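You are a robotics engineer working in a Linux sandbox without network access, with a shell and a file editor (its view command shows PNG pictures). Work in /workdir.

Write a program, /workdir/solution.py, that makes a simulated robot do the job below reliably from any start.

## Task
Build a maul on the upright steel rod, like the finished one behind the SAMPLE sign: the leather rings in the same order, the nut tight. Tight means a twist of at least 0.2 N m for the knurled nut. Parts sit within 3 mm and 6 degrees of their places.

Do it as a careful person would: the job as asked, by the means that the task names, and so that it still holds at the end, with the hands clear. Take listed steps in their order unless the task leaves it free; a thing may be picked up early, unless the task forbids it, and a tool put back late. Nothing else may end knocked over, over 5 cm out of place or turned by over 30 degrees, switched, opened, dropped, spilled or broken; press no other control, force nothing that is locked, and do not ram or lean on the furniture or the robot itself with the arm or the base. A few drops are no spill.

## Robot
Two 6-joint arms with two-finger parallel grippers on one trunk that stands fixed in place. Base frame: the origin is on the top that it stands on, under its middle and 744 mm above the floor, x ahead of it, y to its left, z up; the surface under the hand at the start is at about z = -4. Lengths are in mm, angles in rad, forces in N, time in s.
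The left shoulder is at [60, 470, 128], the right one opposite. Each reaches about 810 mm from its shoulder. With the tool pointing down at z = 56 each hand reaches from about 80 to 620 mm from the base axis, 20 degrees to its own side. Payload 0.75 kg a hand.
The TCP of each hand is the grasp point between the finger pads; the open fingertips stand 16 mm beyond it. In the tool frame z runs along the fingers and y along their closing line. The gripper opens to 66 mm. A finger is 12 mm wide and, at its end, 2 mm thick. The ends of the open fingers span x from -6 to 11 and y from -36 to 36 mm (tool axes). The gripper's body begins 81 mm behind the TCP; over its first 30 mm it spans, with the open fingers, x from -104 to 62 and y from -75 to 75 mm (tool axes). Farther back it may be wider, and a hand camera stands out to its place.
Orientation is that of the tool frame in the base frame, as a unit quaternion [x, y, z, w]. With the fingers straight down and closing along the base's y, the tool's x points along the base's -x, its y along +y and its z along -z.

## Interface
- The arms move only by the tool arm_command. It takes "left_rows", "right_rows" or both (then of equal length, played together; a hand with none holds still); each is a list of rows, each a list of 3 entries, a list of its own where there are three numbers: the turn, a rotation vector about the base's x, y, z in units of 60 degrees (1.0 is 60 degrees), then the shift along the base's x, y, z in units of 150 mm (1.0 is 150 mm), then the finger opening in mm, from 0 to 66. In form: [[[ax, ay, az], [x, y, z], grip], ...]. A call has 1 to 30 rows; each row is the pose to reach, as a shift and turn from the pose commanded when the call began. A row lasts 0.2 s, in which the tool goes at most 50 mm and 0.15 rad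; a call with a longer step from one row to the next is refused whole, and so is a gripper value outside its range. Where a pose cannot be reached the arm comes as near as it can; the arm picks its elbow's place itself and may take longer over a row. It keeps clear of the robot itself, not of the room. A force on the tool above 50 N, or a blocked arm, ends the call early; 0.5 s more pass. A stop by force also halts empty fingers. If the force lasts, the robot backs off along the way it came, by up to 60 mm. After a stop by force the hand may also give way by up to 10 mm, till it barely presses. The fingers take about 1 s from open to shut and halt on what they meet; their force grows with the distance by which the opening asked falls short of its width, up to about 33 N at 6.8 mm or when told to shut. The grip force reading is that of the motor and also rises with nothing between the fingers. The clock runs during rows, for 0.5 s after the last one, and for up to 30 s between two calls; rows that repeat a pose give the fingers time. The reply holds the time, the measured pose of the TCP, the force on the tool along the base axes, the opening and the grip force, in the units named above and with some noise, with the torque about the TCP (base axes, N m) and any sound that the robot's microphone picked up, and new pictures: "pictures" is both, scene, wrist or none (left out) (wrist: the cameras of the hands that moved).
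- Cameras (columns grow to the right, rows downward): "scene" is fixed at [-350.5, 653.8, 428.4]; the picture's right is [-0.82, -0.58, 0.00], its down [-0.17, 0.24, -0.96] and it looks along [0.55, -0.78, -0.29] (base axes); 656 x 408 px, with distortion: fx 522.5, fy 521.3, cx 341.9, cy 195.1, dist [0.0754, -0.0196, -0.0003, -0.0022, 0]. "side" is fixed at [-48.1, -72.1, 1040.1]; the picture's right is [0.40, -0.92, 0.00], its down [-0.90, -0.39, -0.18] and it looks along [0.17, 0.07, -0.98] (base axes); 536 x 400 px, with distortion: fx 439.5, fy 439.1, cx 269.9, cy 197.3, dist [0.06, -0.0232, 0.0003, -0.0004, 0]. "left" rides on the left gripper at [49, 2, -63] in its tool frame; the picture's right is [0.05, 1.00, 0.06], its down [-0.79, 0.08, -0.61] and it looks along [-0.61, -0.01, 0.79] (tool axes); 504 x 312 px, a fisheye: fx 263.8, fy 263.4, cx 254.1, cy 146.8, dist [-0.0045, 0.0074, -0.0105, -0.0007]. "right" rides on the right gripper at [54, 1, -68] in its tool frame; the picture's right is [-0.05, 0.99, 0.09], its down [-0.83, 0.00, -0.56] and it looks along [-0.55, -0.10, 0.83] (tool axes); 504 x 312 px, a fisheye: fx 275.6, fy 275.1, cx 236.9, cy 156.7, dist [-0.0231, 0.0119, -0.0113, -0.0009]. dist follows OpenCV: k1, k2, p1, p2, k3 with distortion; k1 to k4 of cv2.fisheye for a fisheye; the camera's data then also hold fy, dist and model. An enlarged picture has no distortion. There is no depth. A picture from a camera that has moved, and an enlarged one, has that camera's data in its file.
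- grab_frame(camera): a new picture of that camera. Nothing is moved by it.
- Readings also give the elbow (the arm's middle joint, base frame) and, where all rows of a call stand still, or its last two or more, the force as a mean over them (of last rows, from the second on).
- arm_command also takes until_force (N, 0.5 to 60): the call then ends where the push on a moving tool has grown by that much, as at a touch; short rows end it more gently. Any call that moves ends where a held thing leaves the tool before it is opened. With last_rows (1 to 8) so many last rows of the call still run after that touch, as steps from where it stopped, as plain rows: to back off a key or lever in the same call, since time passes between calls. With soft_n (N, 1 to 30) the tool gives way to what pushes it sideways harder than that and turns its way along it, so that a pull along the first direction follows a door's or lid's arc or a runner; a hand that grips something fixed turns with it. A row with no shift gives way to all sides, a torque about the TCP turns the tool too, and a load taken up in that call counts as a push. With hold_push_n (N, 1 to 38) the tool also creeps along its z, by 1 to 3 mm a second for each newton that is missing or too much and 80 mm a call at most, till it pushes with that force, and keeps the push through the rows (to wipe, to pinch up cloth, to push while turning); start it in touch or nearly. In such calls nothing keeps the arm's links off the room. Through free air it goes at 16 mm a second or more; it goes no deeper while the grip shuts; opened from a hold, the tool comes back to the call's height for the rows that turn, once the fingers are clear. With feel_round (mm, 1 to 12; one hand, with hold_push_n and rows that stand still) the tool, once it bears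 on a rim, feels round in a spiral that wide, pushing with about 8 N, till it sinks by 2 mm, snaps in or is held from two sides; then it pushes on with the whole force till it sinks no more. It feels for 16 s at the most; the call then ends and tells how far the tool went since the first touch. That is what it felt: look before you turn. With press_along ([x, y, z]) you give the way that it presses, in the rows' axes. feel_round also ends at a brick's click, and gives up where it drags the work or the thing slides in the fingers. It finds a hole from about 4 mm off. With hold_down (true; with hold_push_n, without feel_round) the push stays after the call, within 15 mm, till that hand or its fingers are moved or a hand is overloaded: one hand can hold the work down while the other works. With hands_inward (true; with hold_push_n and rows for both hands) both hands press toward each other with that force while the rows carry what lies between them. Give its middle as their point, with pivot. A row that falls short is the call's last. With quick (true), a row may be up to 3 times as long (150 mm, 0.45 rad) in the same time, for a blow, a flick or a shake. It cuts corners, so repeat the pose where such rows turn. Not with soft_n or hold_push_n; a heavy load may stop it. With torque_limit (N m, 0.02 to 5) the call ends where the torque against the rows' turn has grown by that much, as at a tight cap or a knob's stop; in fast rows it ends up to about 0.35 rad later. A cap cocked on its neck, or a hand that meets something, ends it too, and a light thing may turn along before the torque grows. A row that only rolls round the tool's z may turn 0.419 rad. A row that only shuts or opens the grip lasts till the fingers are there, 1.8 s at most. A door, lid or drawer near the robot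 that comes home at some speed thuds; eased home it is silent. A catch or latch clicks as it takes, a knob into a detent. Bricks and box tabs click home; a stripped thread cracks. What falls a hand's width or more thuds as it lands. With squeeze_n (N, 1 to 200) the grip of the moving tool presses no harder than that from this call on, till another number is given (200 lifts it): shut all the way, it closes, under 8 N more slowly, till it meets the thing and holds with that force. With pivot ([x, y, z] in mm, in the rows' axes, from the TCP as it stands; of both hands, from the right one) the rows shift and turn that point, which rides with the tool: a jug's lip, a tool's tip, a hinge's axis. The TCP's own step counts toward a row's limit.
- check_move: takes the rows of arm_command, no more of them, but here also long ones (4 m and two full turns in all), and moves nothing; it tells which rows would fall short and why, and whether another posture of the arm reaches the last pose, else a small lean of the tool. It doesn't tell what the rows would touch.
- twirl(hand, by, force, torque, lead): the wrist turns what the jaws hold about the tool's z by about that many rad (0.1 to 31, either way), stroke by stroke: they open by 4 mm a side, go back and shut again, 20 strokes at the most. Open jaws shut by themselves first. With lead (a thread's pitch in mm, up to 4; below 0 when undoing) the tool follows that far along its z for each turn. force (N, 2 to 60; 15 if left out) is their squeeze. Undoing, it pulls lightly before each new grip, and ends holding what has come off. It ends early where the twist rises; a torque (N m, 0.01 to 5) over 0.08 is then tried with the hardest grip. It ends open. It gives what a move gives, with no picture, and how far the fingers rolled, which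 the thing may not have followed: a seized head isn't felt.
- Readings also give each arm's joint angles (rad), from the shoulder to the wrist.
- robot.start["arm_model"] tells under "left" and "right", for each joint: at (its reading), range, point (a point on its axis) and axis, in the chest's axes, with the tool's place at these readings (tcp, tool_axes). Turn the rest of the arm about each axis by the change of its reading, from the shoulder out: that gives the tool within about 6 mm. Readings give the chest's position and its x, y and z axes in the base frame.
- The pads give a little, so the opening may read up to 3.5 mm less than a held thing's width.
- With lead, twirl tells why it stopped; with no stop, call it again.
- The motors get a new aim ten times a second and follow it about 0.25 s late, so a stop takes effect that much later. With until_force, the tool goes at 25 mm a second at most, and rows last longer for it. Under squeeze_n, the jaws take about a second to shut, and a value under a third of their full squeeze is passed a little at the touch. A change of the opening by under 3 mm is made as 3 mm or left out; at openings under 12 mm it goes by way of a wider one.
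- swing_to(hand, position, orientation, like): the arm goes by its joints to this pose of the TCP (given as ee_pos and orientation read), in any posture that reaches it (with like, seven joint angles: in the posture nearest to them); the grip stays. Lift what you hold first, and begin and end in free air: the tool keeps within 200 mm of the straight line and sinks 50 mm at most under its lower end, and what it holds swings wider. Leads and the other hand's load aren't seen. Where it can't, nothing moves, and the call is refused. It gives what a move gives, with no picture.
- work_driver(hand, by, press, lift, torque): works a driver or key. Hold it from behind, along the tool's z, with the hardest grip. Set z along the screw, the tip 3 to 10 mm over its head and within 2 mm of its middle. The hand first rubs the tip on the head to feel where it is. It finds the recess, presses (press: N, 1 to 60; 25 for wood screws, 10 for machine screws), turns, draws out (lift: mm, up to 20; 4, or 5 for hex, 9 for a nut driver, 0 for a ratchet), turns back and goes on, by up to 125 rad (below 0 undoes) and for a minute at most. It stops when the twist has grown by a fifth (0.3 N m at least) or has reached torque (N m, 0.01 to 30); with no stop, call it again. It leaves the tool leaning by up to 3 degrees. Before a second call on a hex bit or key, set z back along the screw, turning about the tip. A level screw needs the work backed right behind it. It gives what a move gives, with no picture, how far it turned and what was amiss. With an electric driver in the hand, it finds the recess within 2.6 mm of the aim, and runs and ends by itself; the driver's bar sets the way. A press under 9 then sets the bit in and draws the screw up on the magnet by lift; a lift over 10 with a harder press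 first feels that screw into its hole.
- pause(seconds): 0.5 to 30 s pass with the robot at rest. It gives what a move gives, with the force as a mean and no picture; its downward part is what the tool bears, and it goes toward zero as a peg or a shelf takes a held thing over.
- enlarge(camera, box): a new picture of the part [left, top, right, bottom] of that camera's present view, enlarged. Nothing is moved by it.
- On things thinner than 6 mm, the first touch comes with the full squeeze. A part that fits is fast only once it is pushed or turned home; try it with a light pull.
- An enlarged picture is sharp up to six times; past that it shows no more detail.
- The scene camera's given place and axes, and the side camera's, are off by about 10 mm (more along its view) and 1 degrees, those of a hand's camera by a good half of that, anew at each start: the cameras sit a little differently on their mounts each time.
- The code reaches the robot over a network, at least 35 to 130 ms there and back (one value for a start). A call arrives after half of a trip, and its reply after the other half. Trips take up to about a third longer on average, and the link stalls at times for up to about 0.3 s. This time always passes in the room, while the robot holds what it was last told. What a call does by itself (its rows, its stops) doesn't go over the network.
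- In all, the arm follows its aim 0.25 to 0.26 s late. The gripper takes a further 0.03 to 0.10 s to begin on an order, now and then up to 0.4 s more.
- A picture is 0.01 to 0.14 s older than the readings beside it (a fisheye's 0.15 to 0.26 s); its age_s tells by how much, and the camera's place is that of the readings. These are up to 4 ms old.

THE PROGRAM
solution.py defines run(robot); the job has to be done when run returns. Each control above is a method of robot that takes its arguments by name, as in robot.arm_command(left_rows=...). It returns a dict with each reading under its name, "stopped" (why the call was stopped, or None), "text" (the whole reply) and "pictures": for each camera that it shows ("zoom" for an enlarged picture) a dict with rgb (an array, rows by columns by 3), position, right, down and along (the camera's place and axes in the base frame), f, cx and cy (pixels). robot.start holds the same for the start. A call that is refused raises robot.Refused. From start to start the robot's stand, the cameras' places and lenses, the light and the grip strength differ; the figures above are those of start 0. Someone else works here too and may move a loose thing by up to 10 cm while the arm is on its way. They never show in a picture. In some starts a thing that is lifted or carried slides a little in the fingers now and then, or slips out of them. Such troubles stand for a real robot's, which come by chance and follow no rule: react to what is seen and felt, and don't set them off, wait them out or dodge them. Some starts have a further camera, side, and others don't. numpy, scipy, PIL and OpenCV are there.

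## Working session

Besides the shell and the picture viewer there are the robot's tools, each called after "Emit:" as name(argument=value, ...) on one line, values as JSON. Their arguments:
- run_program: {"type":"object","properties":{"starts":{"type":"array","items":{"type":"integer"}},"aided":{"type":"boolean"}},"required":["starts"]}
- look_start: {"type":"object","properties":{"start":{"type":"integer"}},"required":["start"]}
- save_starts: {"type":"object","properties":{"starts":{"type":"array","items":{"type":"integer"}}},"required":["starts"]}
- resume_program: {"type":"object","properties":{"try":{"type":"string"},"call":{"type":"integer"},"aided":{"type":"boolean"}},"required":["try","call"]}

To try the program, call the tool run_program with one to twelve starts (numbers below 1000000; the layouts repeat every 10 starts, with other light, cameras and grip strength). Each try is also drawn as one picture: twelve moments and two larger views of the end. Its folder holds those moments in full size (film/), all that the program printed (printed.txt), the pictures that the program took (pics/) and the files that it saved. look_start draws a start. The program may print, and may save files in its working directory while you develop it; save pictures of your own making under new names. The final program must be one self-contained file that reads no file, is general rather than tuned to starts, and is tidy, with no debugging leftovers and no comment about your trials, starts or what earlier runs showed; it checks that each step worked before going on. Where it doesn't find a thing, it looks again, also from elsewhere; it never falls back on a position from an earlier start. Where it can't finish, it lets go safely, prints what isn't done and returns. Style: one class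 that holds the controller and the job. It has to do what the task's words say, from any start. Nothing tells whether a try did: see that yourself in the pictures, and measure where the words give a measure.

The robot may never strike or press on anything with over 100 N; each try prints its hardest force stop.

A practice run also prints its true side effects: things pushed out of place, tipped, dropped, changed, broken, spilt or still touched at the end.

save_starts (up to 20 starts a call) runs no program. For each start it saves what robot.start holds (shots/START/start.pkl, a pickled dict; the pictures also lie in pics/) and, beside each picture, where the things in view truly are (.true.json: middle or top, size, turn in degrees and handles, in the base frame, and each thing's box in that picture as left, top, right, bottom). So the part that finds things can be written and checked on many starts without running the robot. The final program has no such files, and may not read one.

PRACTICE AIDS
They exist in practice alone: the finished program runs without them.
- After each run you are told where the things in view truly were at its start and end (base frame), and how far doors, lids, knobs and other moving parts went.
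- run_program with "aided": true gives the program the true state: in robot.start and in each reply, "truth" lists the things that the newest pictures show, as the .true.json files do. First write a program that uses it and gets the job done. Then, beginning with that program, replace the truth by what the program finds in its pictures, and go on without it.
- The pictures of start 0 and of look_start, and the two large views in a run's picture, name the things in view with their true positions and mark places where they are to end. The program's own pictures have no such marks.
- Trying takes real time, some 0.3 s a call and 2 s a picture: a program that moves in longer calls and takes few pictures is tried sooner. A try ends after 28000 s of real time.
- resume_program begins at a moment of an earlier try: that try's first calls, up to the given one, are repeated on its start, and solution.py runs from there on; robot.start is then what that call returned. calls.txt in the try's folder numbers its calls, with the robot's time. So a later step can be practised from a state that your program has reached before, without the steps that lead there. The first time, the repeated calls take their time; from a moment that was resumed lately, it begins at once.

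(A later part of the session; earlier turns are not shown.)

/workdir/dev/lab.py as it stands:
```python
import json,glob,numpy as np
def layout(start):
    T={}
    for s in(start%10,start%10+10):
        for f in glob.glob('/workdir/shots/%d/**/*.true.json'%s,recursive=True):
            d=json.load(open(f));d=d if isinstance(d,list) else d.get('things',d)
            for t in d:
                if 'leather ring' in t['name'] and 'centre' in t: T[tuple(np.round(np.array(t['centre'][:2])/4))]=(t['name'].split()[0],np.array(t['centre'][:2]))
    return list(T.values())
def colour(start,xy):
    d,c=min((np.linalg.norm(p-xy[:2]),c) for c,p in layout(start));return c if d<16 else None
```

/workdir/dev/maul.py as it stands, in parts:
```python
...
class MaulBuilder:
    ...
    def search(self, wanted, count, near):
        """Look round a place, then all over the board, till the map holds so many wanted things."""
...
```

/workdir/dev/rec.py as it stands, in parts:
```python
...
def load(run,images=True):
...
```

```bash
cd /workdir && cat > /tmp/a.py <<'EOF'
import sys,pickle,collections,re,glob; sys.path.insert(0,'/workdir/dev')
from maul import *
from lab import *
np.set_printoptions(precision=2,suppress=True,linewidth=200,floatmode='fixed',sign=' ')
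R=pickle.load(open('/tmp/feat.pkl','rb'));C=('black','tan','undyed')
def rgb(t):
    t=np.array(t);g=t[2]-(t[0]-t[1])/3;return np.exp([g+t[0],g,g-t[1]])-3
data={}
for rn in sorted({r['run'] for r in R},key=int):
    D=pickle.load(open('/tmp/set/%s.pkl'%rn,'rb'));col=[colour(int(rn),t.xy) for t in D['things']]
    S=[(col[r['j']],r['j'],rgb(r['h']['ring']['face']),rgb(np.median(r['h']['ring']['band'][2],0))) for r in R if r['run']==rn and r['kind'] and col[r['j']] and r['h']['ring']['seen']>.7 and r['h']['ring']['score']>.5]
    P=[];xy=None;k=0
    for l in open(glob.glob('runs/02[012]_start%s/dbg.txt'%rn)[0]):
        if m:=re.search(r'plan \d+ ring \[(.*?)\]',l): xy=np.array(m.group(1).split(),float);k=0
        elif m:=re.search(r'sight pick ring OK.*\[(.*?)\]',l): P.append((colour(int(rn),xy),k,rgb(np.array(m.group(1).split(),float))));k+=1
    data[rn]=(S,[p for p in P if p[0]])
pickle.dump(data,open('/tmp/col.pkl','wb'))
EOF
python3 /tmp/a.py; cat > /tmp/b.py <<'EOF'
import pickle,numpy as np
np.set_printoptions(precision=2,suppress=True,linewidth=200,floatmode='fixed',sign=' ')
data=pickle.load(open('/tmp/col.pkl','rb'));C=('black','tan','undyed')
def old(c,g=None): c=np.log(c+3);return np.r_[-np.diff(c),c.mean()]*[1,.4,.35]
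def ev(name,f,pick=True):
    out=[];ring=[];pk=[[],[],[]]
    for rn,(S,P) in data.items():
        pro={c:np.median([f(x[2],x[3]) for x in S if x[0]==c],0) for c in C}
        def m(c,v): return max((v-pro[c])@(pro[o]-pro[c])/((pro[o]-pro[c])**2).sum() for o in C if o!=c)
        out+=[(m(x[0],f(x[2],x[3])),rn,x[0]) for x in S]
        for j in {x[1] for x in S}:
            X=[x for x in S if x[1]==j];ring.append(m(X[0][0],np.median([f(x[2],x[3]) for x in X],0)))
        if pick:
            for p in P: pk[p[1]].append(m(p[0],f(p[2],None)))
    out.sort();print('%-14s'%name,'single',np.percentile([o[0] for o in out],[90,99,100]),out[-1][1:],'ring',np.percentile(ring,[90,100]),'pick',*[np.percentile(p,[90,100]) for p in pk if p])
ev('old',old)
ev('raw',lambda c,g:c)
ev('raw/g',lambda c,g:c/g,False)
for w in(.3,.5,.7,1.5):
    ev('raw w%s'%w,lambda c,g:c-(1-w)*c.mean())
    ev('raw/g w%s'%w,lambda c,g:c/g-(1-w)*(c/g).mean(),False)
for off in(20,50,100,200):
  for w in(.3,.5,.7,1):
    ev('log%d w%s'%(off,w),lambda c,g:np.log(c+off)-(1-w)*np.log(c+off).mean())
EOF
python3 /tmp/b.py
```

```text
old            single [ 0.15  0.29  0.37] ('55', 'tan') ring [ 0.08  0.23] pick [ 0.16  0.63] [ 0.30  0.77] [ 0.43  0.98]
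raw            single [ 0.18  0.30  0.41] ('107', 'tan') ring [ 0.08  0.18] pick [ 0.26  0.44] [ 0.55  0.81] [ 0.53  0.77]
raw/g          single [ 0.12  0.23  0.34] ('106', 'tan') ring [ 0.06  0.14] pick
raw w0.3       single [ 0.13  0.25  0.44] ('107', 'tan') ring [ 0.05  0.15] pick [ 0.23  0.40] [ 0.49  0.75] [ 0.47  0.77]
raw/g w0.3     single [ 0.09  0.18  0.34] ('106', 'tan') ring [ 0.05  0.13] pick
raw w0.5       single [ 0.14  0.26  0.42] ('107', 'tan') ring [ 0.06  0.18] pick [ 0.23  0.37] [ 0.49  0.79] [ 0.46  0.76]
raw/g w0.5     single [ 0.09  0.19  0.34] ('106', 'tan') ring [ 0.05  0.14] pick
raw w0.7       single [ 0.15  0.27  0.42] ('107', 'tan') ring [ 0.07  0.18] pick [ 0.23  0.37] [ 0.51  0.80] [ 0.47  0.77]
raw/g w0.7     single [ 0.10  0.19  0.34] ('106', 'tan') ring [ 0.06  0.14] pick
raw w1.5       single [ 0.21  0.37  0.47] ('50', 'black') ring [ 0.09  0.21] pick [ 0.29  0.54] [ 0.58  0.92] [ 0.61  1.17]
raw/g w1.5     single [ 0.14  0.30  0.40] ('109', 'black') ring [ 0.06  0.15] pick
log20 w0.3     single [ 0.15  0.34  0.44] ('55', 'tan') ring [ 0.10  0.27] pick [ 0.19  0.60] [ 0.35  0.64] [ 0.47  0.99]
log20 w0.5     single [ 0.16  0.31  0.41] ('55', 'tan') ring [ 0.09  0.25] pick [ 0.20  0.52] [ 0.37  0.58] [ 0.43  0.91]
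log20 w0.7     single [ 0.17  0.30  0.40] ('55', 'tan') ring [ 0.09  0.25] pick [ 0.21  0.50] [ 0.39  0.64] [ 0.43  0.89]
log20 w1       single [ 0.18  0.34  0.50] ('103', 'black') ring [ 0.10  0.25] pick [ 0.22  0.48] [ 0.43  0.71] [ 0.49  0.87]
log50 w0.3     single [ 0.14  0.30  0.40] ('55', 'tan') ring [ 0.08  0.22] pick [ 0.20  0.53] [ 0.36  0.56] [ 0.42  0.93]
log50 w0.5     single [ 0.15  0.27  0.38] ('55', 'tan') ring [ 0.08  0.23] pick [ 0.20  0.48] [ 0.39  0.61] [ 0.41  0.88]
log50 w0.7     single [ 0.16  0.27  0.37] ('55', 'tan') ring [ 0.08  0.24] pick [ 0.21  0.46] [ 0.41  0.68] [ 0.44  0.86]
log50 w1       single [ 0.18  0.31  0.46] ('103', 'black') ring [ 0.09  0.23] pick [ 0.23  0.45] [ 0.46  0.71] [ 0.50  0.85]
log100 w0.3    single [ 0.13  0.25  0.36] ('55', 'tan') ring [ 0.06  0.20] pick [ 0.19  0.46] [ 0.38  0.51] [ 0.41  0.86]
log100 w0.5    single [ 0.14  0.25  0.35] ('55', 'tan') ring [ 0.07  0.21] pick [ 0.20  0.43] [ 0.40  0.65] [ 0.43  0.83]
log100 w0.7    single [ 0.16  0.26  0.35] ('107', 'tan') ring [ 0.07  0.22] pick [ 0.22  0.43] [ 0.43  0.71] [ 0.46  0.83]
log100 w1      single [ 0.18  0.30  0.43] ('103', 'black') ring [ 0.08  0.21] pick [ 0.24  0.42] [ 0.48  0.74] [ 0.51  0.83]
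log200 w0.3    single [ 0.12  0.23  0.32] ('55', 'tan') ring [ 0.06  0.17] pick [ 0.21  0.38] [ 0.41  0.57] [ 0.42  0.76]
log200 w0.5    single [ 0.14  0.24  0.34] ('107', 'tan') ring [ 0.07  0.20] pick [ 0.22  0.39] [ 0.42  0.69] [ 0.45  0.79]
log200 w0.7    single [ 0.15  0.26  0.37] ('107', 'tan') ring [ 0.07  0.21] pick [ 0.23  0.39] [ 0.46  0.74] [ 0.46  0.80]
log200 w1      single [ 0.18  0.29  0.40] ('103', 'black') ring [ 0.07  0.20] pick [ 0.24  0.41] [ 0.51  0.76] [ 0.52  0.81]
```

```bash
cd /workdir && sed -i "s/rgb(np.median(r\['h'\]\['ring'\]\['band'\]\[2\],0)))/rgb(np.median(r['h']['ring']['band'][2],0)),r['arm'])/" /tmp/a.py && python3 /tmp/a.py; cat > /tmp/b.py <<'EOF'
import pickle,numpy as np
np.set_printoptions(precision=2,suppress=True,linewidth=200,floatmode='fixed',sign=' ')
data=pickle.load(open('/tmp/col.pkl','rb'));C=('black','tan','undyed')
def ev(name,f):
    same=[];diff=[];out=[]
    for rn,(S,P) in data.items():
        G={a:np.median([x[3] for x in S if x[4]==a],0) for a in('left','right')}
        V=np.array([f(x[2],x[3],G[x[4]]) for x in S]);J=np.array([x[1] for x in S]);c=np.array([x[0] for x in S])
        js=np.unique(J);slot=np.array([np.median(V[J==j],0) for j in js]);sc=np.array([c[J==j][0] for j in js])
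        d=np.linalg.norm(V[:,None]-slot,axis=2);m=(d-d.min(1,keepdims=True))/d.max(1,keepdims=True)
        same+=list(m[c[:,None]==sc]);diff+=list(m[c[:,None]!=sc])
        D=np.linalg.norm(slot[:,None]-slot,axis=2);eq=sc[:,None]==sc;out.append((D[eq].max()/D.max(),D[~eq].min()/D.max()))
    out=np.array(out)
    print('%-14s'%name,'same',np.percentile(same,[90,99,100]),'diff',np.percentile(diff,[0,.1,1,10]),'within',out[:,0].max().round(2),'between',out[:,1].min().round(2))
for w in(.15,.2,.3,.4,.5):
    h=lambda c:c-(1-w)*c.mean()
    ev('raw w%s'%w,lambda c,g,G:h(c))
    ev('raw/g w%s'%w,lambda c,g,G:h(c/g))
    ev('raw/G w%s'%w,lambda c,g,G:h(c/G))
    ev('log200 w%s'%w,lambda c,g,G:h(np.log(c+200)))
    ev('log2/G w%s'%w,lambda c,g,G:h(np.log(c/G+2)))
EOF
python3 /tmp/b.py
```

```text
raw w0.15      same [ 0.06  0.11  0.19] diff [ 0.05  0.11  0.18  0.30] within 0.13 between 0.27
raw/g w0.15    same [ 0.06  0.12  0.22] diff [ 0.07  0.17  0.22  0.28] within 0.16 between 0.24
raw/G w0.15    same [ 0.05  0.10  0.13] diff [ 0.03  0.09  0.17  0.26] within 0.1 between 0.22
log200 w0.15   same [ 0.07  0.13  0.19] diff [ 0.15  0.18  0.23  0.35] within 0.14 between 0.3
log2/G w0.15   same [ 0.06  0.12  0.17] diff [ 0.05  0.11  0.25  0.35] within 0.15 between 0.28
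raw w0.2       same [ 0.06  0.11  0.17] diff [ 0.05  0.13  0.22  0.36] within 0.12 between 0.3
raw/g w0.2     same [ 0.06  0.12  0.21] diff [ 0.09  0.23  0.28  0.35] within 0.15 between 0.3
raw/G w0.2     same [ 0.05  0.10  0.14] diff [ 0.06  0.12  0.22  0.33] within 0.11 between 0.27
log200 w0.2    same [ 0.08  0.13  0.18] diff [ 0.18  0.23  0.27  0.41] within 0.14 between 0.34
log2/G w0.2    same [ 0.07  0.13  0.18] diff [ 0.10  0.16  0.30  0.41] within 0.17 between 0.34
raw w0.3       same [ 0.07  0.12  0.18] diff [ 0.05  0.17  0.29  0.45] within 0.12 between 0.35
raw/g w0.3     same [ 0.07  0.12  0.20] diff [ 0.15  0.31  0.37  0.47] within 0.13 between 0.38
raw/G w0.3     same [ 0.06  0.12  0.18] diff [ 0.10  0.18  0.31  0.44] within 0.12 between 0.37
log200 w0.3    same [ 0.08  0.14  0.19] diff [ 0.17  0.27  0.34  0.49] within 0.15 between 0.37
log2/G w0.3    same [ 0.08  0.14  0.21] diff [ 0.20  0.26  0.38  0.51] within 0.17 between 0.41
raw w0.4       same [ 0.08  0.14  0.23] diff [ 0.06  0.21  0.34  0.52] within 0.14 between 0.39
raw/g w0.4     same [ 0.07  0.13  0.18] diff [ 0.20  0.36  0.44  0.54] within 0.11 between 0.44
raw/G w0.4     same [ 0.07  0.14  0.22] diff [ 0.10  0.23  0.37  0.52] within 0.13 between 0.41
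log200 w0.4    same [ 0.09  0.16  0.25] diff [ 0.16  0.28  0.39  0.55] within 0.16 between 0.39
log2/G w0.4    same [ 0.09  0.17  0.26] diff [ 0.18  0.31  0.42  0.57] within 0.17 between 0.43
raw w0.5       same [ 0.09  0.15  0.24] diff [ 0.08  0.23  0.37  0.51] within 0.15 between 0.41
raw/g w0.5     same [ 0.08  0.14  0.18] diff [ 0.24  0.39  0.47  0.54] within 0.11 between 0.48
raw/G w0.5     same [ 0.08  0.15  0.25] diff [ 0.11  0.24  0.40  0.52] within 0.14 between 0.43
log200 w0.5    same [ 0.10  0.18  0.27] diff [ 0.18  0.29  0.41  0.55] within 0.17 between 0.41
log2/G w0.5    same [ 0.10  0.18  0.27] diff [ 0.17  0.32  0.44  0.57] within 0.17 between 0.44
```

```bash
cd /workdir && for s in 104 118 109; do echo == $s; grep -B9 -A6 "SETBACK" runs/022_start$s/dbg.txt | cut -c1-220; done; python3 dev/stat.py.txt runs/022_* | cut -c1-250
```

```text
== 104
[580 602]  sight pick nut OK d [0.36 3.21 2.19] sup 0.87 seen 1.00 score 0.65 tilt 0.0 
[582 604]  settle 2 [ 0.73 -0.38  1.38] F [ 0.2 -2.8  0.4]
[583 604]  sight pick nut OK d [0.5  0.7  0.86] sup 0.89 seen 1.00 score 0.66 tilt 0.0 
[584 606]  settle 1 [-1.17  0.03  0.19] F [0.4 0.4 2.8]
[585 606]  sight pick nut OK d [-0.15  0.65  0.38] sup 0.89 seen 1.00 score 0.56 tilt 0.0 
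[588 609]  sight measure_hold nut OK d [-0.31 -0.1   0.4 ] sup 0.88 seen 0.75 score 0.48 tilt 0.3 
[588 609]  hold [-3.67  0.12  6.22] change deg [-0.   -0.55  0.  ] mm [ 0.07  0.12 -0.5 ] open 27.9 w 29.2
[589 612] STOPPED stopped in row 7 (right hand): the held thing left the tool; the commanded pose is now the measured one
[589 612] TEXT heard: thud | stopped in row 7 (right hand): the held thing left the tool; the commanded pose is now the measured one
[589 612] SETBACK RuntimeError('the right hand was stopped: stopped in row 7 (right hand): the held thing left the tool; the commanded pose is now the measured one') ['f', 'add_part', 'thread', 'aim', 'travel', 'move', '
[591 615] STEP add_part 12 attempt 1 real 1247
[601 618] scan right n1.34 things 2
[601 618] plan 12 nut [ 178.42 -189.04] ('right', 22, 81, 'lean 30 merit 14.6') 0.9s
[603 626]  sight pick nut OK d [0.91 2.9  2.  ] sup 0.89 seen 1.00 score 0.62 tilt 0.0 
[604 627]  settle 1 [-0.72 -0.78  0.31] F [-1.3 -3.3  1. ]
[605 627]  sight pick nut OK d [0.49 0.94 1.19] sup 0.85 seen 1.00 score 0.67 tilt 0.0 
== 118
[338 262] plan 3 ring [174.16 123.09] ('left', -102, -84, 'lean 30 merit 14.4') 1.8s
[340 268]  sight pick ring OK d [-0.36 -1.77 -1.61] sup 0.87 seen 1.00 score 0.70 tilt 0.0 [0.5  0.43 4.29]
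[341 270]  settle 1 [ 0.02  1.11 -0.03] F [-1.4  3.6  0.8]
[342 270]  sight pick ring OK d [ 0.36  0.01 -0.11] sup 0.95 seen 1.00 score 0.67 tilt 0.0 [0.44 0.33 4.28]
[343 272]  settle 1 [-0.01  0.21  0.66] F [ 0.7 -0.4  1.2]
[344 272]  sight pick ring OK d [-0.39  0.24 -0.24] sup 0.94 seen 1.00 score 0.64 tilt 0.0 [0.42 0.24 4.38]
[347 275]  sight measure_hold ring NONE d [-3.24 -3.43 -2.79] sup 0.20 seen 0.83 score 0.20 tilt 2.8 
[348 275]  sight measure_hold ring NONE d [-2.24 -6.92  7.11] sup 0.30 seen 0.85 score 0.35 tilt 6.0 
[349 275]  sight measure_hold ring NONE d [-3.56 -4.12 -3.23] sup 0.21 seen 0.84 score 0.21 tilt 2.7 
[349 275] SETBACK RuntimeError('the ring has slipped') ['f', 'add_part', 'pick', 'measure_hold', 'measure_hold']
[353 283] STEP add_part 3 attempt 1 real 588
[353 283] plan 3 ring [126.92  23.72] ('left', -96, -84, 'lean 30 merit 13.4') 1.6s
[355 289]  sight pick ring OK d [-0.14 -2.02 -1.49] sup 0.86 seen 1.00 score 0.73 tilt 0.0 [0.52 0.48 4.21]
[356 290]  settle 1 [ 0.15  0.91 -1.29] F [-1.4  3.5  0.9]
[357 290]  sight pick ring OK d [ 0.43 -0.09 -0.32] sup 0.91 seen 1.00 score 0.69 tilt 0.0 [0.46 0.36 4.23]
[360 294]  settle 3 [ 0.01 -0.01  0.06] F [ 0.2 -0.4  1.7]
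== 109
[304 237]  sight measure_hold collar OK d [-0.01 -0.04  0.03] sup 0.97 seen 0.88 score 0.49 tilt 0.1 
[304 237]  hold [-1.88 -0.01  7.05] change deg [ 0.    0.03 -0.  ] mm [ 0.02  0.01 -0.04] open 38.8 w 39.3
[305 237]  sight aim tip OK d [-0.25 -0.28 -0.13] sup 0.88 seen 1.00 score 0.51 tilt 0.0 
     guide 12:(-0.3 0.8 1.3|1) 7:(0.4 -0.0 0.4|0) 4:(-0.1 -0.1 0.9|0) -8:(-0.1 -0.2 -0.2|2) -29:(0.6 0.3 -0.6|-1) -50:(-0.4 0.1 0.2|2) -70:(-0.5 -0.0 0.8|2) -91:(-0.5 -0.3 0.8|0) -112:(0.5 -0.2 -0.7|1)
[317 258]  sight check_seat collar NONE d [-0.29 -2.28  1.67] sup 0.54 seen 1.00 score 0.45 tilt 0.0 
[319 259]  sight check_seat collar OK d [-0.38 -0.63  0.12] sup 0.88 seen 1.00 score 0.47 tilt 0.0 
[319 259] STEP add_part 2 attempt 0 real 529
[319 259] plan 2 ring [229.71 100.79] ('left', -35, -82, 'lean 30 merit 13.9') 1.3s
[322 270]  sight pick ring NONE d [ -1.66 -10.67 -20.92] sup 0.38 seen 1.00 score 0.15 tilt 0.0 [-0.01  0.15  4.45]
[322 270] SETBACK RuntimeError('the ring is no longer where it was') ['f', 'add_part', 'pick']
[322 270] STEP add_part 2 attempt 1 real 538
[322 270] plan 2 ring [221.18  45.  ] ('left', -69, -82, 'lean 30 merit 14.9') 0.9s
[324 276]  sight pick ring OK d [ 0.63  0.12 -0.74] sup 0.88 seen 1.00 score 0.69 tilt 0.0 [0.15 0.1  3.67]
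[325 278]  settle 1 [-0.    0.79 -0.43] F [-0.3  3.3  1.5]
[326 278]  sight pick ring OK d [-0.05 -0.04  0.25] sup 0.90 seen 1.00 score 0.69 tilt 0.0 [0.16 0.09 3.75]
[328 280]  settle 2 [ 0.11 -0.54 -0.45] F [ 0.1 -0.5  1.3]
022_start100 ['board 5.0 scale 1.0539'] real 2053 aims 12 tip dz -0.27 lat max 0.55 holds [[0.7, 1.9], [0.1, 1.5]]
   minsup {'find_tip': (0.9, 0), 'read_sample': (0.84, 0), 'pick': (0.86, 0), 'measure_hold': (0.87, 0), 'check_seat': (0.79, 0), 'aim': (0.8, 0), 'grip_nut': (0.85, 0)} maxF 8 merit 13.5
   gaps 1.54 -0.08 -0.24 -0.42 T [0.45 0.37] [0.49 0.41]Traceback (most recent call last):
  File "/workdir/dev/stat.py.txt", line 10, in <module>
    print(r[5:],re.findall(r'board \S+ scale \S+',t),'real',re.findall(r'real (\d+)',t)[-1],'aims',aims,'tip dz',np.array(S['aim'])[:,2].mean().round(2),'lat max',np.abs(np.array(S['aim'])[:,:2]).max(),'holds',H[(H[:,0]>2)|(H[:,1]>1.5)].round(1).tolist())
                                                                                                                          ~^^^^^^^
KeyError: 'aim'
```

```bash
cd /workdir && python3 dev/stat.py.txt runs/022_start10[2345789] runs/022_start11* | cut -c1-250; python3 dev/mont.py 5 260 runs/022_start118/ov/034[4789]* runs/022_start109/ov/0317*; grep -h "hold \[" runs/02[012]*/dbg.txt | wc -l; python3 - <<'EOF'
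import sys; sys.path.insert(0,'dev')
from rec import *
c=load('runs/022_start118',False)
for x in c[343:354]:
    r=x['reply']
    if 'left_ee_pos' in r: print(x['n'],r['left_ee_pos'],r['left_ft_force'],r['left_opening'],r['left_grip_force'])
EOF
```

```text
022_start102 ['board -1.7 scale 0.9467'] real 1862 aims 12 tip dz -0.57 lat max 1.38 holds [[3.5, 0.9], [0.3, 2.1], [0.7, 3.6]]
   minsup {'find_tip': (0.87, 0), 'read_sample': (0.8, 0), 'pick': (0.83, 0), 'measure_hold': (0.86, 0), 'check_seat': (0.78, 0), 'aim': (0.75, 0), 'grip_nut': (0.85, 0)} maxF 5 merit 11.2
   gaps 2.03 0.80 0.15 0.06 T [0.32 0.25] [0.31 0.24]
022_start103 ['board 5.7 scale 1.0714'] real 1042 aims 8 tip dz -0.39 lat max 0.84 holds [[0.3, 1.6]]
   minsup {'find_tip': (0.86, 0), 'read_sample': (0.83, 0), 'pick': (0.88, 0), 'measure_hold': (0.77, 0), 'check_seat': (0.78, 0), 'aim': (0.85, 0)} maxF 3 merit 15.4
   gaps T
022_start104 ['board 1.9 scale 1.0471'] real 1989 aims 13 tip dz -0.27 lat max 1.17 holds [[0.1, 1.7], [3.8, 1.8]]
   minsup {'find_tip': (0.88, 0), 'read_sample': (0.77, 0), 'pick': (0.82, 0), 'measure_hold': (0.88, 0), 'check_seat': (0.59, 0), 'aim': (0.81, 0), 'grip_nut': (0.86, 0)} maxF 4 merit 12.6
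   gaps 3.26 1.91 -0.90 -0.04 T [0.36 0.26] [0.3  0.19]
022_start105 ['board 4.9 scale 1.0233'] real 1854 aims 13 tip dz -0.42 lat max 0.93 holds [[0.4, 1.5]]
   minsup {'find_tip': (0.85, 0), 'read_sample': (0.74, 0), 'pick': (0.76, 0), 'measure_hold': (0.88, 0), 'check_seat': (0.88, 0), 'aim': (0.7, 0), 'grip_nut': (0.86, 0)} maxF 4 merit 11.6
   gaps 2.58 1.28 -0.09 -0.12 T [0.5  0.35] [0.49 0.49]
022_start107 ['board 0.2 scale 1.0658'] real 1829 aims 12 tip dz -0.35 lat max 0.47 holds []
   minsup {'find_tip': (0.79, 0), 'read_sample': (0.79, 0), 'pick': (0.74, 0), 'measure_hold': (0.89, 0), 'check_seat': (0.57, 0), 'aim': (0.85, 0), 'grip_nut': (0.87, 0)} maxF 4 merit 13.7
   gaps 2.69 0.94 0.02 -0.30 T [0.39 0.26] [0.43 0.27]
022_start108 ['board -0.3 scale 0.9433'] real 2001 aims 12 tip dz -0.51 lat max 0.83 holds [[0.2, 1.6], [0.8, 3.8]]
   minsup {'find_tip': (0.79, 0), 'read_sample': (0.8, 0), 'pick': (0.73, 0), 'measure_hold': (0.86, 0), 'check_seat': (0.81, 0), 'aim': (0.8, 0), 'grip_nut': (0.87, 0)} maxF 6 merit 8.1
   gaps 1.58 0.15 0.01 0.00 T [0.34 0.26] [0.35 0.27]
022_start109 ['board 1.2 scale 0.9329'] real 2112 aims 12 tip dz -0.51 lat max 1.16 holds [[2.0, 2.1]]
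   minsup {'find_tip': (0.84, 0), 'read_sample': (0.83, 0), 'pick': (0.87, 1), 'measure_hold': (0.92, 0), 'check_seat': (0.77, 1), 'aim': (0.8, 0), 'grip_nut': (0.88, 0)} maxF 8 merit 10.3
   gaps 2.16 0.63 -0.13 -0.02 T [0.34 0.19] [0.34 0.26]
022_start114 ['board 1.9 scale 1.0448'] real 1852 aims 17 tip dz -0.77 lat max 1.24 holds [[0.5, 1.6]]
   minsup {'find_tip': (0.88, 0), 'read_sample': (0.8, 0), 'pick': (0.85, 0), 'measure_hold': (0.9, 0), 'check_seat': (0.59, 0), 'aim': (0.85, 0), 'grip_nut': (0.86, 0)} maxF 4 merit 12.2
   gaps 3.21 2.07 0.07 0.03 T [0.49 0.42] [0.51 0.51]
022_start118 ['board 0.8 scale 0.9415'] real 1793 aims 13 tip dz -0.98 lat max 1.15 holds [[0.5, 2.3], [0.6, 1.6]]
   minsup {'find_tip': (0.65, 0), 'read_sample': (0.8, 0), 'pick': (0.67, 0), 'measure_hold': (0.89, 3), 'check_seat': (0.74, 0), 'aim': (0.67, 0), 'grip_nut': (0.87, 0)} maxF 8 merit 8.4
   gaps 1.77 0.80 0.05 0.01 T [0.46 0.31] [0.47 0.47]
476
343 [181.5, 126.3, 20.6] [0.7, -0.4, 1.2] 42.7 0.0
345 [178.7, 126.3, 20.3] [0.0, -0.2, 1.6] 30.2 21.0
346 [177.7, 127.4, 43.9] [-0.2, -0.6, -4.2] 30.2 21.2
350 [182.2, 123.5, 43.3] [-0.1, 0.1, 3.1] 30.2 20.7
351 [180.9, 125.5, 22.2] [-0.7, 0.9, 2.0] 30.2 21.1
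352 [180.7, 126.1, 21.6] [-1.2, 0.7, -1.7] 30.2 21.0
353 [181.4, 125.6, 21.8] [1.0, -0.6, -0.2] 43.3 0.0
```

View /tmp/m.png

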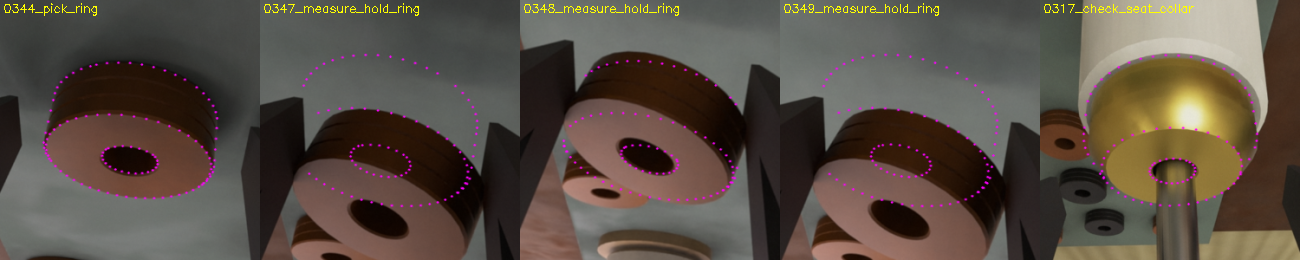

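```bash
cd /workdir && grep -n "plan\|guide\|aim\| hold \|err" runs/022_start114/dbg.txt | cut -c1-230 | head -70
```

```text
32:[252 139] left err [ 0.39 -0.41 -0.27 -0.05  0.05  2.89] lat med/max 0.26 0.71 tip lat [0.08 0.71 0.42 0.32] range [1.16 1.35 1.11 1.07]
33:[252 139] right err [-0.12 -0.41 -2.67  0.94  2.09  0.08] lat med/max 0.27 1.21 tip lat [0.33 0.23 0.54 0.17 0.18 0.27] range [1.35 0.53 0.28 0.54 0.48 0.93]
39:[262 157] plan 0 head [ 129.09 -292.73] ('right', 69, 81, 'lean 30 merit 16.1') 0.6s
46:[273 173]  hold [-7.13  0.46 -0.43] change deg [ 0.31  0.16 -0.18] mm [0.22 0.46 0.23] open 51.4 w 52.6
48:[275 177]  hold [-7.15  0.46 -0.42] change deg [-0.01  0.04  0.01] mm [-0.02  0.    0.  ] open 51.4 w 52.6
49:     guide 12:(-0.0 1.9 -1.3|1) 7:(-1.0 0.1 0.4|1) 4:(-0.4 -0.6 -0.6|1) 4:(-0.3 -1.5 -0.3|-1) 3:(0.1 -0.3 0.0|-3) -8:(-0.7 0.3 1.4|0) -30:(-0.1 0.4 1.3|0) -52:(-0.1 0.1 -2.1|-0) -74:(1.1 -0.0 1.7|0) -96:(0.6 -0.4 0.8|1) -118:(0
52:[291 202] plan 1 collar [  82.68 -251.12] ('right', 54, 81, 'lean 30 merit 16.9') 0.7s
59:[302 217]  hold [-3.84  0.28  6.11] change deg [-0.18 -0.12  0.11] mm [-0.22  0.28 -0.06] open 43.6 w 44.0
61:[304 221]  hold [-3.79  0.29  6.04] change deg [-0.07  0.05  0.04] mm [ 0.05  0.01 -0.07] open 43.6 w 44.0
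62:[305 221]  sight aim tip OK d [ 0.22  0.66 -0.76] sup 0.97 seen 1.00 score 0.52 tilt 0.0 
63:     guide 11:(-0.5 1.3 0.1|0) 6:(-0.0 0.8 1.0|-1) 3:(0.2 0.3 -0.8|1) -9:(-0.4 -0.8 1.6|0) -29:(1.1 -0.5 0.8|1) -50:(0.7 -0.9 0.9|0) -71:(-0.7 0.6 0.7|-0) -91:(-0.5 -0.4 -0.2|1) -112:(-0.4 -0.8 -1.6|0)
66:[317 241] plan 2 ring [281.35  71.63] ('left', -91, -83, 'lean 30 merit 13.3') 1.2s
73:[328 257]  hold [-0.47 -0.41  9.88] change deg [-0.11 -0.12  0.06] mm [-0.03 -0.41 -0.11] open 33.1 w 34.5
75:[330 261]  hold [-0.46 -0.44  9.89] change deg [ 0.01  0.09 -0.01] mm [ 0.02 -0.03  0.01] open 33.1 w 34.5
76:[331 261]  sight aim tip OK d [ 0.39 -0.59 -1.02] sup 0.90 seen 1.00 score 0.55 tilt 0.0 
77:     guide 11:(0.1 -0.9 2.7|3) 6:(1.0 -1.5 1.8|2) 3:(0.0 -0.6 -0.2|1) 2:(0.9 0.5 -0.8|-1) 2:(1.3 0.6 -0.8|-3) 1:(-0.9 0.1 -1.5|-3) 1:(-0.3 -1.0 2.0|-2) -9:(0.2 -0.4 1.2|2) -30:(-0.5 0.6 -0.1|0) -51:(-1.0 -0.6 -0.1|2) -71:(-0.2 
80:[347 286] plan 3 ring [157.56 182.08] ('left', -86, -83, 'lean 30 merit 16.6') 2.6s
87:[356 300]  hold [-0.53 -0.43 10.01] change deg [-0.09 -0.42  0.05] mm [-0.55 -0.43 -0.55] open 33.1 w 34.5
89:[358 304]  hold [-0.46 -0.42  9.83] change deg [ 0.01  0.21 -0.01] mm [ 0.07  0.01 -0.18] open 33.1 w 34.5
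90:[359 304]  sight aim tip OK d [ 0.4  -0.71 -0.7 ] sup 0.89 seen 1.00 score 0.53 tilt 0.0 
91:     guide 11:(1.0 -0.5 1.4|3) 6:(0.6 0.7 0.8|2) 3:(-0.7 -0.4 0.1|2) 3:(-0.1 0.2 -0.4|-1) -9:(-1.0 -0.9 3.1|3)
93:[366 314]  hold [-0.46 -0.42  9.81] change deg [-0.04 -0.02  0.02] mm [-0.    0.   -0.02] open 33.1 w 34.5
94:[367 314]  sight aim tip OK d [ 0.47 -0.74 -0.59] sup 0.88 seen 1.00 score 0.57 tilt 0.0 
95:     guide 11:(-0.7 -1.1 0.4|4) 6:(-0.9 0.7 0.3|3) 3:(1.0 0.7 -0.2|3) 3:(0.6 -0.5 -1.6|-2) 2:(0.0 0.4 0.1|-2) -9:(0.1 -0.3 2.0|3) -29:(0.2 -0.1 2.2|3) -50:(-1.1 0.9 -0.0|1) -71:(-0.4 -0.7 2.0|4) -92:(0.4 -0.2 -0.3|3) -113:(0.2 
98:[381 335] plan 4 ring [218.44 155.56] ('left', -78, -83, 'lean 30 merit 16.1') 0.9s
105:[391 349]  hold [-0.1  -0.41  9.69] change deg [-0.21 -0.11  0.12] mm [ 0.14 -0.41  0.32] open 33.3 w 34.5
107:[393 353]  hold [-0.01 -0.39  9.46] change deg [-0.03  0.15  0.01] mm [ 0.09  0.01 -0.23] open 33.3 w 34.5
108:[394 353]  sight aim tip OK d [ 0.46 -0.94 -0.85] sup 0.85 seen 1.00 score 0.56 tilt 0.0 
109:     guide 11:(0.2 -0.4 2.5|3) 6:(-0.1 -0.4 1.2|0) 3:(-0.4 -0.2 0.0|3) -9:(0.1 -1.6 5.0|2)
111:[400 361]  hold [-0.02 -0.41  9.48] change deg [-0.01  0.05  0.  ] mm [-0.01 -0.01  0.03] open 33.3 w 34.5
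112:[401 361]  sight aim tip OK d [ 0.45 -0.59 -0.78] sup 0.88 seen 1.00 score 0.57 tilt 0.0 
113:     guide 11:(-0.2 -1.4 0.8|2) 6:(-1.0 1.0 -0.1|3) 3:(0.8 0.3 -0.2|2) 3:(0.6 0.0 -0.9|-4) 2:(-0.3 -0.8 -0.0|3) 2:(-0.1 -0.7 0.5|1) 1:(-0.2 0.2 -0.6|3) -9:(-0.3 1.0 0.3|2) -32:(-0.5 0.9 2.1|3) -55:(-0.1 -0.8 0.6|2) -79:(0.5 -0
116:[416 383] plan 5 ring [214.98  65.82] ('left', -54, -83, 'lean 30 merit 13.0') 0.3s
123:[426 396]  hold [-0.66 -0.42  8.86] change deg [-0.09 -0.13  0.05] mm [-0.94 -0.42  0.31] open 33.2 w 34.5
125:[428 399]  hold [-0.6  -0.39  8.73] change deg [ 0.02  0.21 -0.01] mm [ 0.06  0.03 -0.14] open 33.2 w 34.5
126:[429 399]  sight aim tip OK d [ 0.58 -1.24 -0.74] sup 0.93 seen 1.00 score 0.55 tilt 0.0 
127:     guide 11:(0.6 -0.7 1.7|2) 6:(0.6 -1.6 0.7|2) 3:(0.6 0.5 -0.9|2) 3:(-0.5 0.6 -0.4|0) 2:(-0.4 0.6 -0.4|-3) 2:(-0.6 0.0 0.3|1) 1:(0.5 -0.2 1.2|0) -9:(0.5 0.9 0.7|3) -29:(0.4 -0.6 0.8|2) -50:(0.4 0.8 -0.3|2) -70:(0.5 0.1 0.9|
130:[444 421] plan 6 ring [293.5  122.86] ('left', -71, -83, 'lean 30 merit 15.4') 2.3s
137:[454 436]  hold [-1.42 -0.46  9.52] change deg [-0.25 -0.43  0.14] mm [-1.24 -0.46 -0.82] open 33.0 w 34.5
139:[456 440]  hold [-1.36 -0.48  9.37] change deg [-0.05 -0.01  0.03] mm [ 0.06 -0.02 -0.15] open 33.0 w 34.5
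140:[457 440]  sight aim tip OK d [ 0.62 -0.95 -0.76] sup 0.89 seen 1.00 score 0.55 tilt 0.0 
141:     guide 11:(-0.0 -1.0 1.3|2) 6:(0.1 -0.9 -0.4|3) 3:(0.3 -0.1 0.1|3) -9:(1.2 0.3 3.8|-0)
143:[463 449]  hold [-1.38 -0.42  9.46] change deg [ 0.08  0.05 -0.05] mm [-0.02  0.06  0.09] open 33.2 w 34.5
144:[464 449]  sight aim tip OK d [ 0.47 -1.03 -0.68] sup 0.89 seen 1.00 score 0.53 tilt 0.0 
145:     guide 11:(-0.3 -1.0 2.0|1) 6:(-0.5 -1.6 1.1|2) 3:(-0.9 0.5 -0.1|3) 3:(0.2 -1.0 1.4|1) 2:(-0.1 0.8 -1.3|-1) 2:(-0.1 0.8 -0.3|1) 1:(-0.6 -0.7 -0.8|-4) -9:(-0.2 0.2 0.4|3) -32:(0.6 0.3 1.4|1) -56:(0.5 -1.1 0.6|2) -79:(0.3 0.
148:[478 469] plan 7 ring [188.44  15.84] ('left', -44, -83, 'lean 30 merit 12.2') 0.9s
155:[489 484]  hold [ 0.16 -0.39  9.75] change deg [-0.25  0.15  0.14] mm [-0.79 -0.39 -1.12] open 33.5 w 34.5
157:[491 487]  hold [ 0.17 -0.42  9.75] change deg [ 0.15  0.05 -0.09] mm [ 0.01 -0.03 -0.  ] open 33.5 w 34.5
158:[492 487]  sight aim tip OK d [ 0.58 -1.13 -0.91] sup 0.92 seen 1.00 score 0.51 tilt 0.0 
159:     guide 11:(-0.5 -1.2 0.7|4) 6:(-0.4 -1.3 -0.8|2) 3:(-0.5 -0.5 0.5|2) 3:(-0.6 -0.4 -0.3|3) 2:(-0.1 -0.1 -0.4|3) -9:(0.8 1.2 -0.4|2) -28:(0.9 0.4 0.1|4) -48:(0.7 1.0 -0.6|3) -68:(0.5 0.1 1.2|2)
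162:[504 504] plan 8 ring [153.86  91.46] ('left', -91, -83, 'lean 30 merit 14.8') 1.8s
169:[515 519]  hold [-0.46 -0.41 10.48] change deg [-0.12 -0.19  0.07] mm [-0.66 -0.41  0.52] open 33.6 w 34.5
171:[517 523]  hold [-0.4  -0.4  10.33] change deg [ 0.08  0.1  -0.05] mm [ 0.06  0.01 -0.16] open 33.6 w 34.5
172:[518 523]  sight aim tip OK d [ 0.57 -1.21 -0.77] sup 0.88 seen 1.00 score 0.54 tilt 0.0 
173:     guide 11:(-0.5 -0.2 2.0|3) 6:(1.1 0.9 1.6|2) 3:(1.1 0.3 1.3|2) 3:(-0.4 0.3 -1.1|-3) -9:(-1.0 -1.3 3.4|2)
175:[525 532]  hold [-0.4  -0.41 10.31] change deg [-0.03 -0.01  0.02] mm [ 0.01 -0.01 -0.02] open 33.6 w 34.5
176:[526 532]  sight aim tip OK d [ 0.67 -1.04 -0.83] sup 0.90 seen 1.00 score 0.52 tilt 0.0 
177:     guide 11:(-0.7 -1.3 -1.0|3) 6:(-0.8 -0.2 -1.1|3) 3:(-1.6 -1.1 0.3|3) 3:(2.3 0.1 0.3|2) 2:(0.1 0.5 0.1|3) -9:(0.2 0.5 4.0|2)
179:[534 543]  hold [-0.39 -0.41 10.29] change deg [-0.06 -0.04  0.03] mm [ 0.    0.   -0.02] open 33.6 w 34.5
180:[535 543]  sight aim tip OK d [ 0.64 -1.02 -0.59] sup 0.87 seen 1.00 score 0.55 tilt 0.0 
181:     guide 11:(-0.1 0.5 1.6|2) 6:(-0.2 0.1 -0.0|2) 3:(-0.6 -1.0 2.0|2) 3:(-0.1 -0.3 -1.8|3) -9:(0.5 -0.0 1.6|3) -32:(0.9 -1.2 0.9|2) -56:(0.0 0.4 -0.1|2)
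184:[545 557] plan 9 ring [135.85  46.93] ('left', -95, -83, 'lean 30 merit 13.9') 0.8s
191:[556 570]  hold [-0.72 -0.4  10.14] change deg [-0.27 -0.1   0.16] mm [-0.22 -0.4   0.16] open 33.4 w 34.5
193:[558 574]  hold [-0.67 -0.42 10.09] change deg [ 0.03  0.08 -0.02] mm [ 0.05 -0.02 -0.05] open 33.4 w 34.5
194:[559 574]  sight aim tip OK d [ 0.52 -1.05 -0.7 ] sup 0.87 seen 1.00 score 0.53 tilt 0.0 
195:     guide 11:(1.1 0.8 1.8|3) 6:(-0.1 -0.5 2.0|2) 3:(-0.9 -1.1 -0.3|3) 3:(1.0 -0.6 -0.5|2) 2:(0.9 -0.1 -0.4|2) 2:(0.3 1.0 -0.7|2) 1:(-0.1 0.9 -0.2|-1) -9:(-0.2 -1.0 1.1|2) -27:(-0.6 0.1 0.4|0) -45:(-0.2 -0.7 3.0|2)
198:[572 591] plan 10 ring [249.66 -12.21] ('left', -69, -83, 'lean 30 merit 13.8') 0.3s
205:[581 602]  hold [-0.51 -0.42  9.2 ] change deg [-0.01  0.18  0.  ] mm [ 0.11 -0.42 -0.17] open 33.3 w 34.5
207:[583 606]  hold [-0.46 -0.42  8.98] change deg [ 0.14  0.03 -0.08] mm [ 0.06 -0.   -0.22] open 33.3 w 34.5
208:[584 606]  sight aim tip OK d [ 0.67 -1.17 -0.67] sup 0.86 seen 1.00 score 0.53 tilt 0.0 
```

```bash
cd /workdir && grep -n "plan\|err\|sample\|find_tip tip" runs/022_start118/dbg.txt | cut -c1-200; grep " hold " runs/022_start118/dbg.txt | cut -c1-130 | head -12
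```

```text
11:[116 46]  sight find_tip tip OK d [ 3.   -5.5  -2.47] sup 0.94 seen 1.00 score 0.60 tilt 0.0 
12:[118 49]  sight find_tip tip OK d [ 0.6  -0.03 -2.62] sup 0.80 seen 1.00 score 0.47 tilt 0.0 
13:[120 53]  sight find_tip tip OK d [-0.78 -0.83 -2.35] sup 0.98 seen 1.00 score 0.55 tilt 0.0 
14:[122 56]  sight find_tip tip OK d [ 0.19 -0.57 -0.53] sup 0.94 seen 1.00 score 0.58 tilt 0.0 
24:[241 111]  sight find_tip tip OK d [-2.07  3.72 -0.2 ] sup 0.90 seen 1.00 score 0.46 tilt 0.0 
25:[243 115]  sight find_tip tip OK d [ 1.36 -0.44 -0.76] sup 0.75 seen 1.00 score 0.47 tilt 0.0 
26:[245 120]  sight find_tip tip OK d [-0.78 -0.29 -0.55] sup 0.80 seen 1.00 score 0.56 tilt 0.0 
27:[247 122]  sight find_tip tip OK d [-0.36 -0.05 -1.2 ] sup 0.88 seen 1.00 score 0.57 tilt 0.0 
28:[249 127]  sight find_tip tip OK d [ 0.4   0.22 -1.08] sup 0.65 seen 1.00 score 0.48 tilt 0.0 
29:[251 130]  sight find_tip tip OK d [ 0.18  0.73 -0.86] sup 0.76 seen 1.00 score 0.52 tilt 0.0 
30:[251 130] STEP read_sample 0 attempt 0 real 370
32:[251 130] left err [-0.42  0.02  0.11  0.98  2.58 -5.96] lat med/max 0.23 1.31 tip lat [1.31 0.23 0.29 0.09] range [1.25 1.31 1.55 0.85]
33:[251 130] right err [ 2.35 -0.81 -1.88 -4.21 -0.56  2.29] lat med/max 0.31 2.22 tip lat [0.55 0.55 0.23 0.45 0.25 0.06] range [1.58 0.99 0.21 0.46 0.76 0.96]
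34:[254 142]  sight read_sample nut OK d [ 1.79 -1.46  1.23] sup 0.85 seen 1.00 score 0.51 tilt 0.0 
35:[257 145]  sight read_sample nut OK d [-0.37  0.54 -0.68] sup 0.81 seen 1.00 score 0.49 tilt 0.0 
36:[260 148]  sight read_sample nut OK d [ 1.33 -0.31 -0.49] sup 0.80 seen 1.00 score 0.53 tilt 0.0 
37:[261 148] sample [ 248.36 -174.19] [ 0.1  -0.01  4.03] [0.56 0.66 4.12] [0.26 0.31 4.99] [0.25 0.3  5.03] [0.56 0.64 4.19] [0.12 0.   3.89] [0.52 0.44 4.37] [0.52 0.45 4.3 ] [0.14 0.01 3.71]
39:[261 148] plan 0 head [ 141.2 -291. ] ('right', 66, 81, 'lean 30 merit 19.1') 2.1s
52:[286 187] plan 1 collar [  84.26 -240.35] ('right', 69, 81, 'lean 30 merit 17.8') 1.3s
66:[310 220] plan 2 ring [151.65  72.05] ('left', -92, -84, 'lean 30 merit 14.4') 1.8s
80:[338 262] plan 3 ring [174.16 123.09] ('left', -102, -84, 'lean 30 merit 14.4') 1.8s
91:[353 283] plan 3 ring [126.92  23.72] ('left', -96, -84, 'lean 30 merit 13.4') 1.6s
105:[379 318] plan 4 ring [235.36  96.71] ('left', -80, -84, 'lean 30 merit 10.9') 0.8s
119:[403 351] plan 5 ring [257.24  32.8 ] ('left', -36, -84, 'lean 30 merit 8.4') 0.3s
133:[430 387] plan 6 ring [194.63   4.64] ('left', -89, -84, 'lean 30 merit 13.0') 1.0s
147:[453 417] plan 7 ring [283.65  82.78] ('left', -75, -84, 'lean 30 merit 14.6') 0.9s
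161:[480 452] plan 8 ring [253.15 -16.31] ('left', -68, -84, 'lean 30 merit 13.7') 0.3s
176:[516 486] plan 9 ring [172.26 117.01] ('left', -102, -84, 'lean 30 merit 14.2') 0.6s
190:[540 518] plan 10 ring [212.38  59.67] ('left', -85, -84, 'lean 30 merit 14.1') 0.3s
208:[572 557] plan 11 pommel [  80.39 -181.63] ('right', 71, 81, 'lean 30 merit 16.6') 0.6s
222:[593 587] plan 12 nut [ 148.81 -197.55] ('right', 57, 81, 'lean 30 merit 16.9') 0.5s
[271 162]  hold [-8.45  0.09 -0.47] change deg [-0.7  -0.9   0.41] mm [-0.71  0.09 -0.21] open 46.3 w 47.5
[273 166]  hold [-8.44  0.07 -0.49] change deg [-0.    0.02  0.  ] mm [ 0.02 -0.02 -0.02] open 46.3 w 47.5
[295 198]  hold [-2.07  0.19  6.97] change deg [-1.25 -0.68  0.72] mm [-0.2   0.19 -0.19] open 39.0 w 39.7
[297 202]  hold [-2.08  0.19  6.99] change deg [ 0.09 -0.02 -0.05] mm [-0.01 -0.    0.03] open 39.0 w 39.7
[321 237]  hold [ 0.57 -0.11 10.72] change deg [ 0.17 -0.18 -0.1 ] mm [ 0.06 -0.11 -0.18] open 29.7 w 31.1
[323 241]  hold [ 0.57 -0.15 10.76] change deg [-0.    0.06  0.  ] mm [ 0.   -0.04  0.04] open 29.7 w 31.1
[364 297]  hold [-1.59 -0.08 10.69] change deg [ 0.04 -0.47 -0.02] mm [-2.27 -0.08 -0.37] open 30.1 w 31.1
[366 300]  hold [-1.51 -0.06 10.55] change deg [-0.05  0.09  0.03] mm [ 0.08  0.01 -0.14] open 30.1 w 31.1
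[388 330]  hold [-0.16 -0.07 11.45] change deg [ 0.34 -0.15 -0.2 ] mm [-1.05 -0.07 -0.46] open 29.8 w 31.1
[390 333]  hold [-0.15 -0.09 11.41] change deg [ 0.   -0.03 -0.  ] mm [ 0.01 -0.01 -0.04] open 29.8 w 31.1
[413 364]  hold [-1.13 -0.06 10.3 ] change deg [ 0.07 -0.21 -0.04] mm [-0.32 -0.06 -0.4 ] open 29.8 w 31.1
[415 367]  hold [-1.03 -0.05 10.12] change deg [-0.09  0.02  0.05] mm [ 0.09  0.01 -0.18] open 29.8 w 31.1
```

```bash
cd /workdir && ls runs/022_start118/film; python3 - <<'EOF'
import cv2,glob,numpy as np
fs=sorted(glob.glob('runs/022_start118/film/*'))
im=cv2.imread(fs[0]);print(im.shape);cv2.imwrite('/tmp/m.png',im)
EOF
```

```text
00_0s.png
01_26s.png
02_65s.png
03_97s.png
04_127s.png
05_187s.png
06_233s.png
07_324s.png
08_402s.png
09_496s.png
10_679s.png
11_736s.png
(400, 640, 3)
```

View /tmp/m.png

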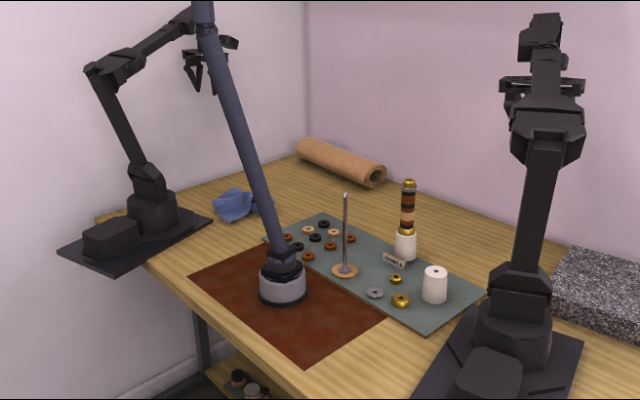

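```bash
cd /workdir && python3 - <<'EOF'
import cv2,glob,numpy as np
fs=sorted(glob.glob('runs/022_start118/film/*'))
up=lambda f:cv2.resize(cv2.imread(f)[165:265,385:435],None,fx=8,fy=8,interpolation=cv2.INTER_CUBIC)
t=up(fs[0])[100:560,100:290]
for f in fs:
    r=cv2.matchTemplate(up(f),t,cv2.TM_CCOEFF_NORMED);_,m,_,l=cv2.minMaxLoc(r);print(f[-11:],(np.array(l)-100)/8,round(m,3))
EOF
```

```text
m/00_0s.png [0. 0.] 1.0
/01_26s.png [-0.125 -0.125] 0.973
/02_65s.png [-0.125  0.   ] 0.964
/03_97s.png [-0.125 -0.125] 0.971
04_127s.png [-0.125  0.   ] 0.97
05_187s.png [0. 0.] 0.951
06_233s.png [-0.125 -0.125] 0.972
07_324s.png [ 1.375 -0.25 ] 0.975
08_402s.png [ 1.375 -0.25 ] 0.976
09_496s.png [ 1.375 -0.25 ] 0.972
10_679s.png [ 1.375 -0.25 ] 0.972
11_736s.png [ 1.375 -0.125] 0.985
```

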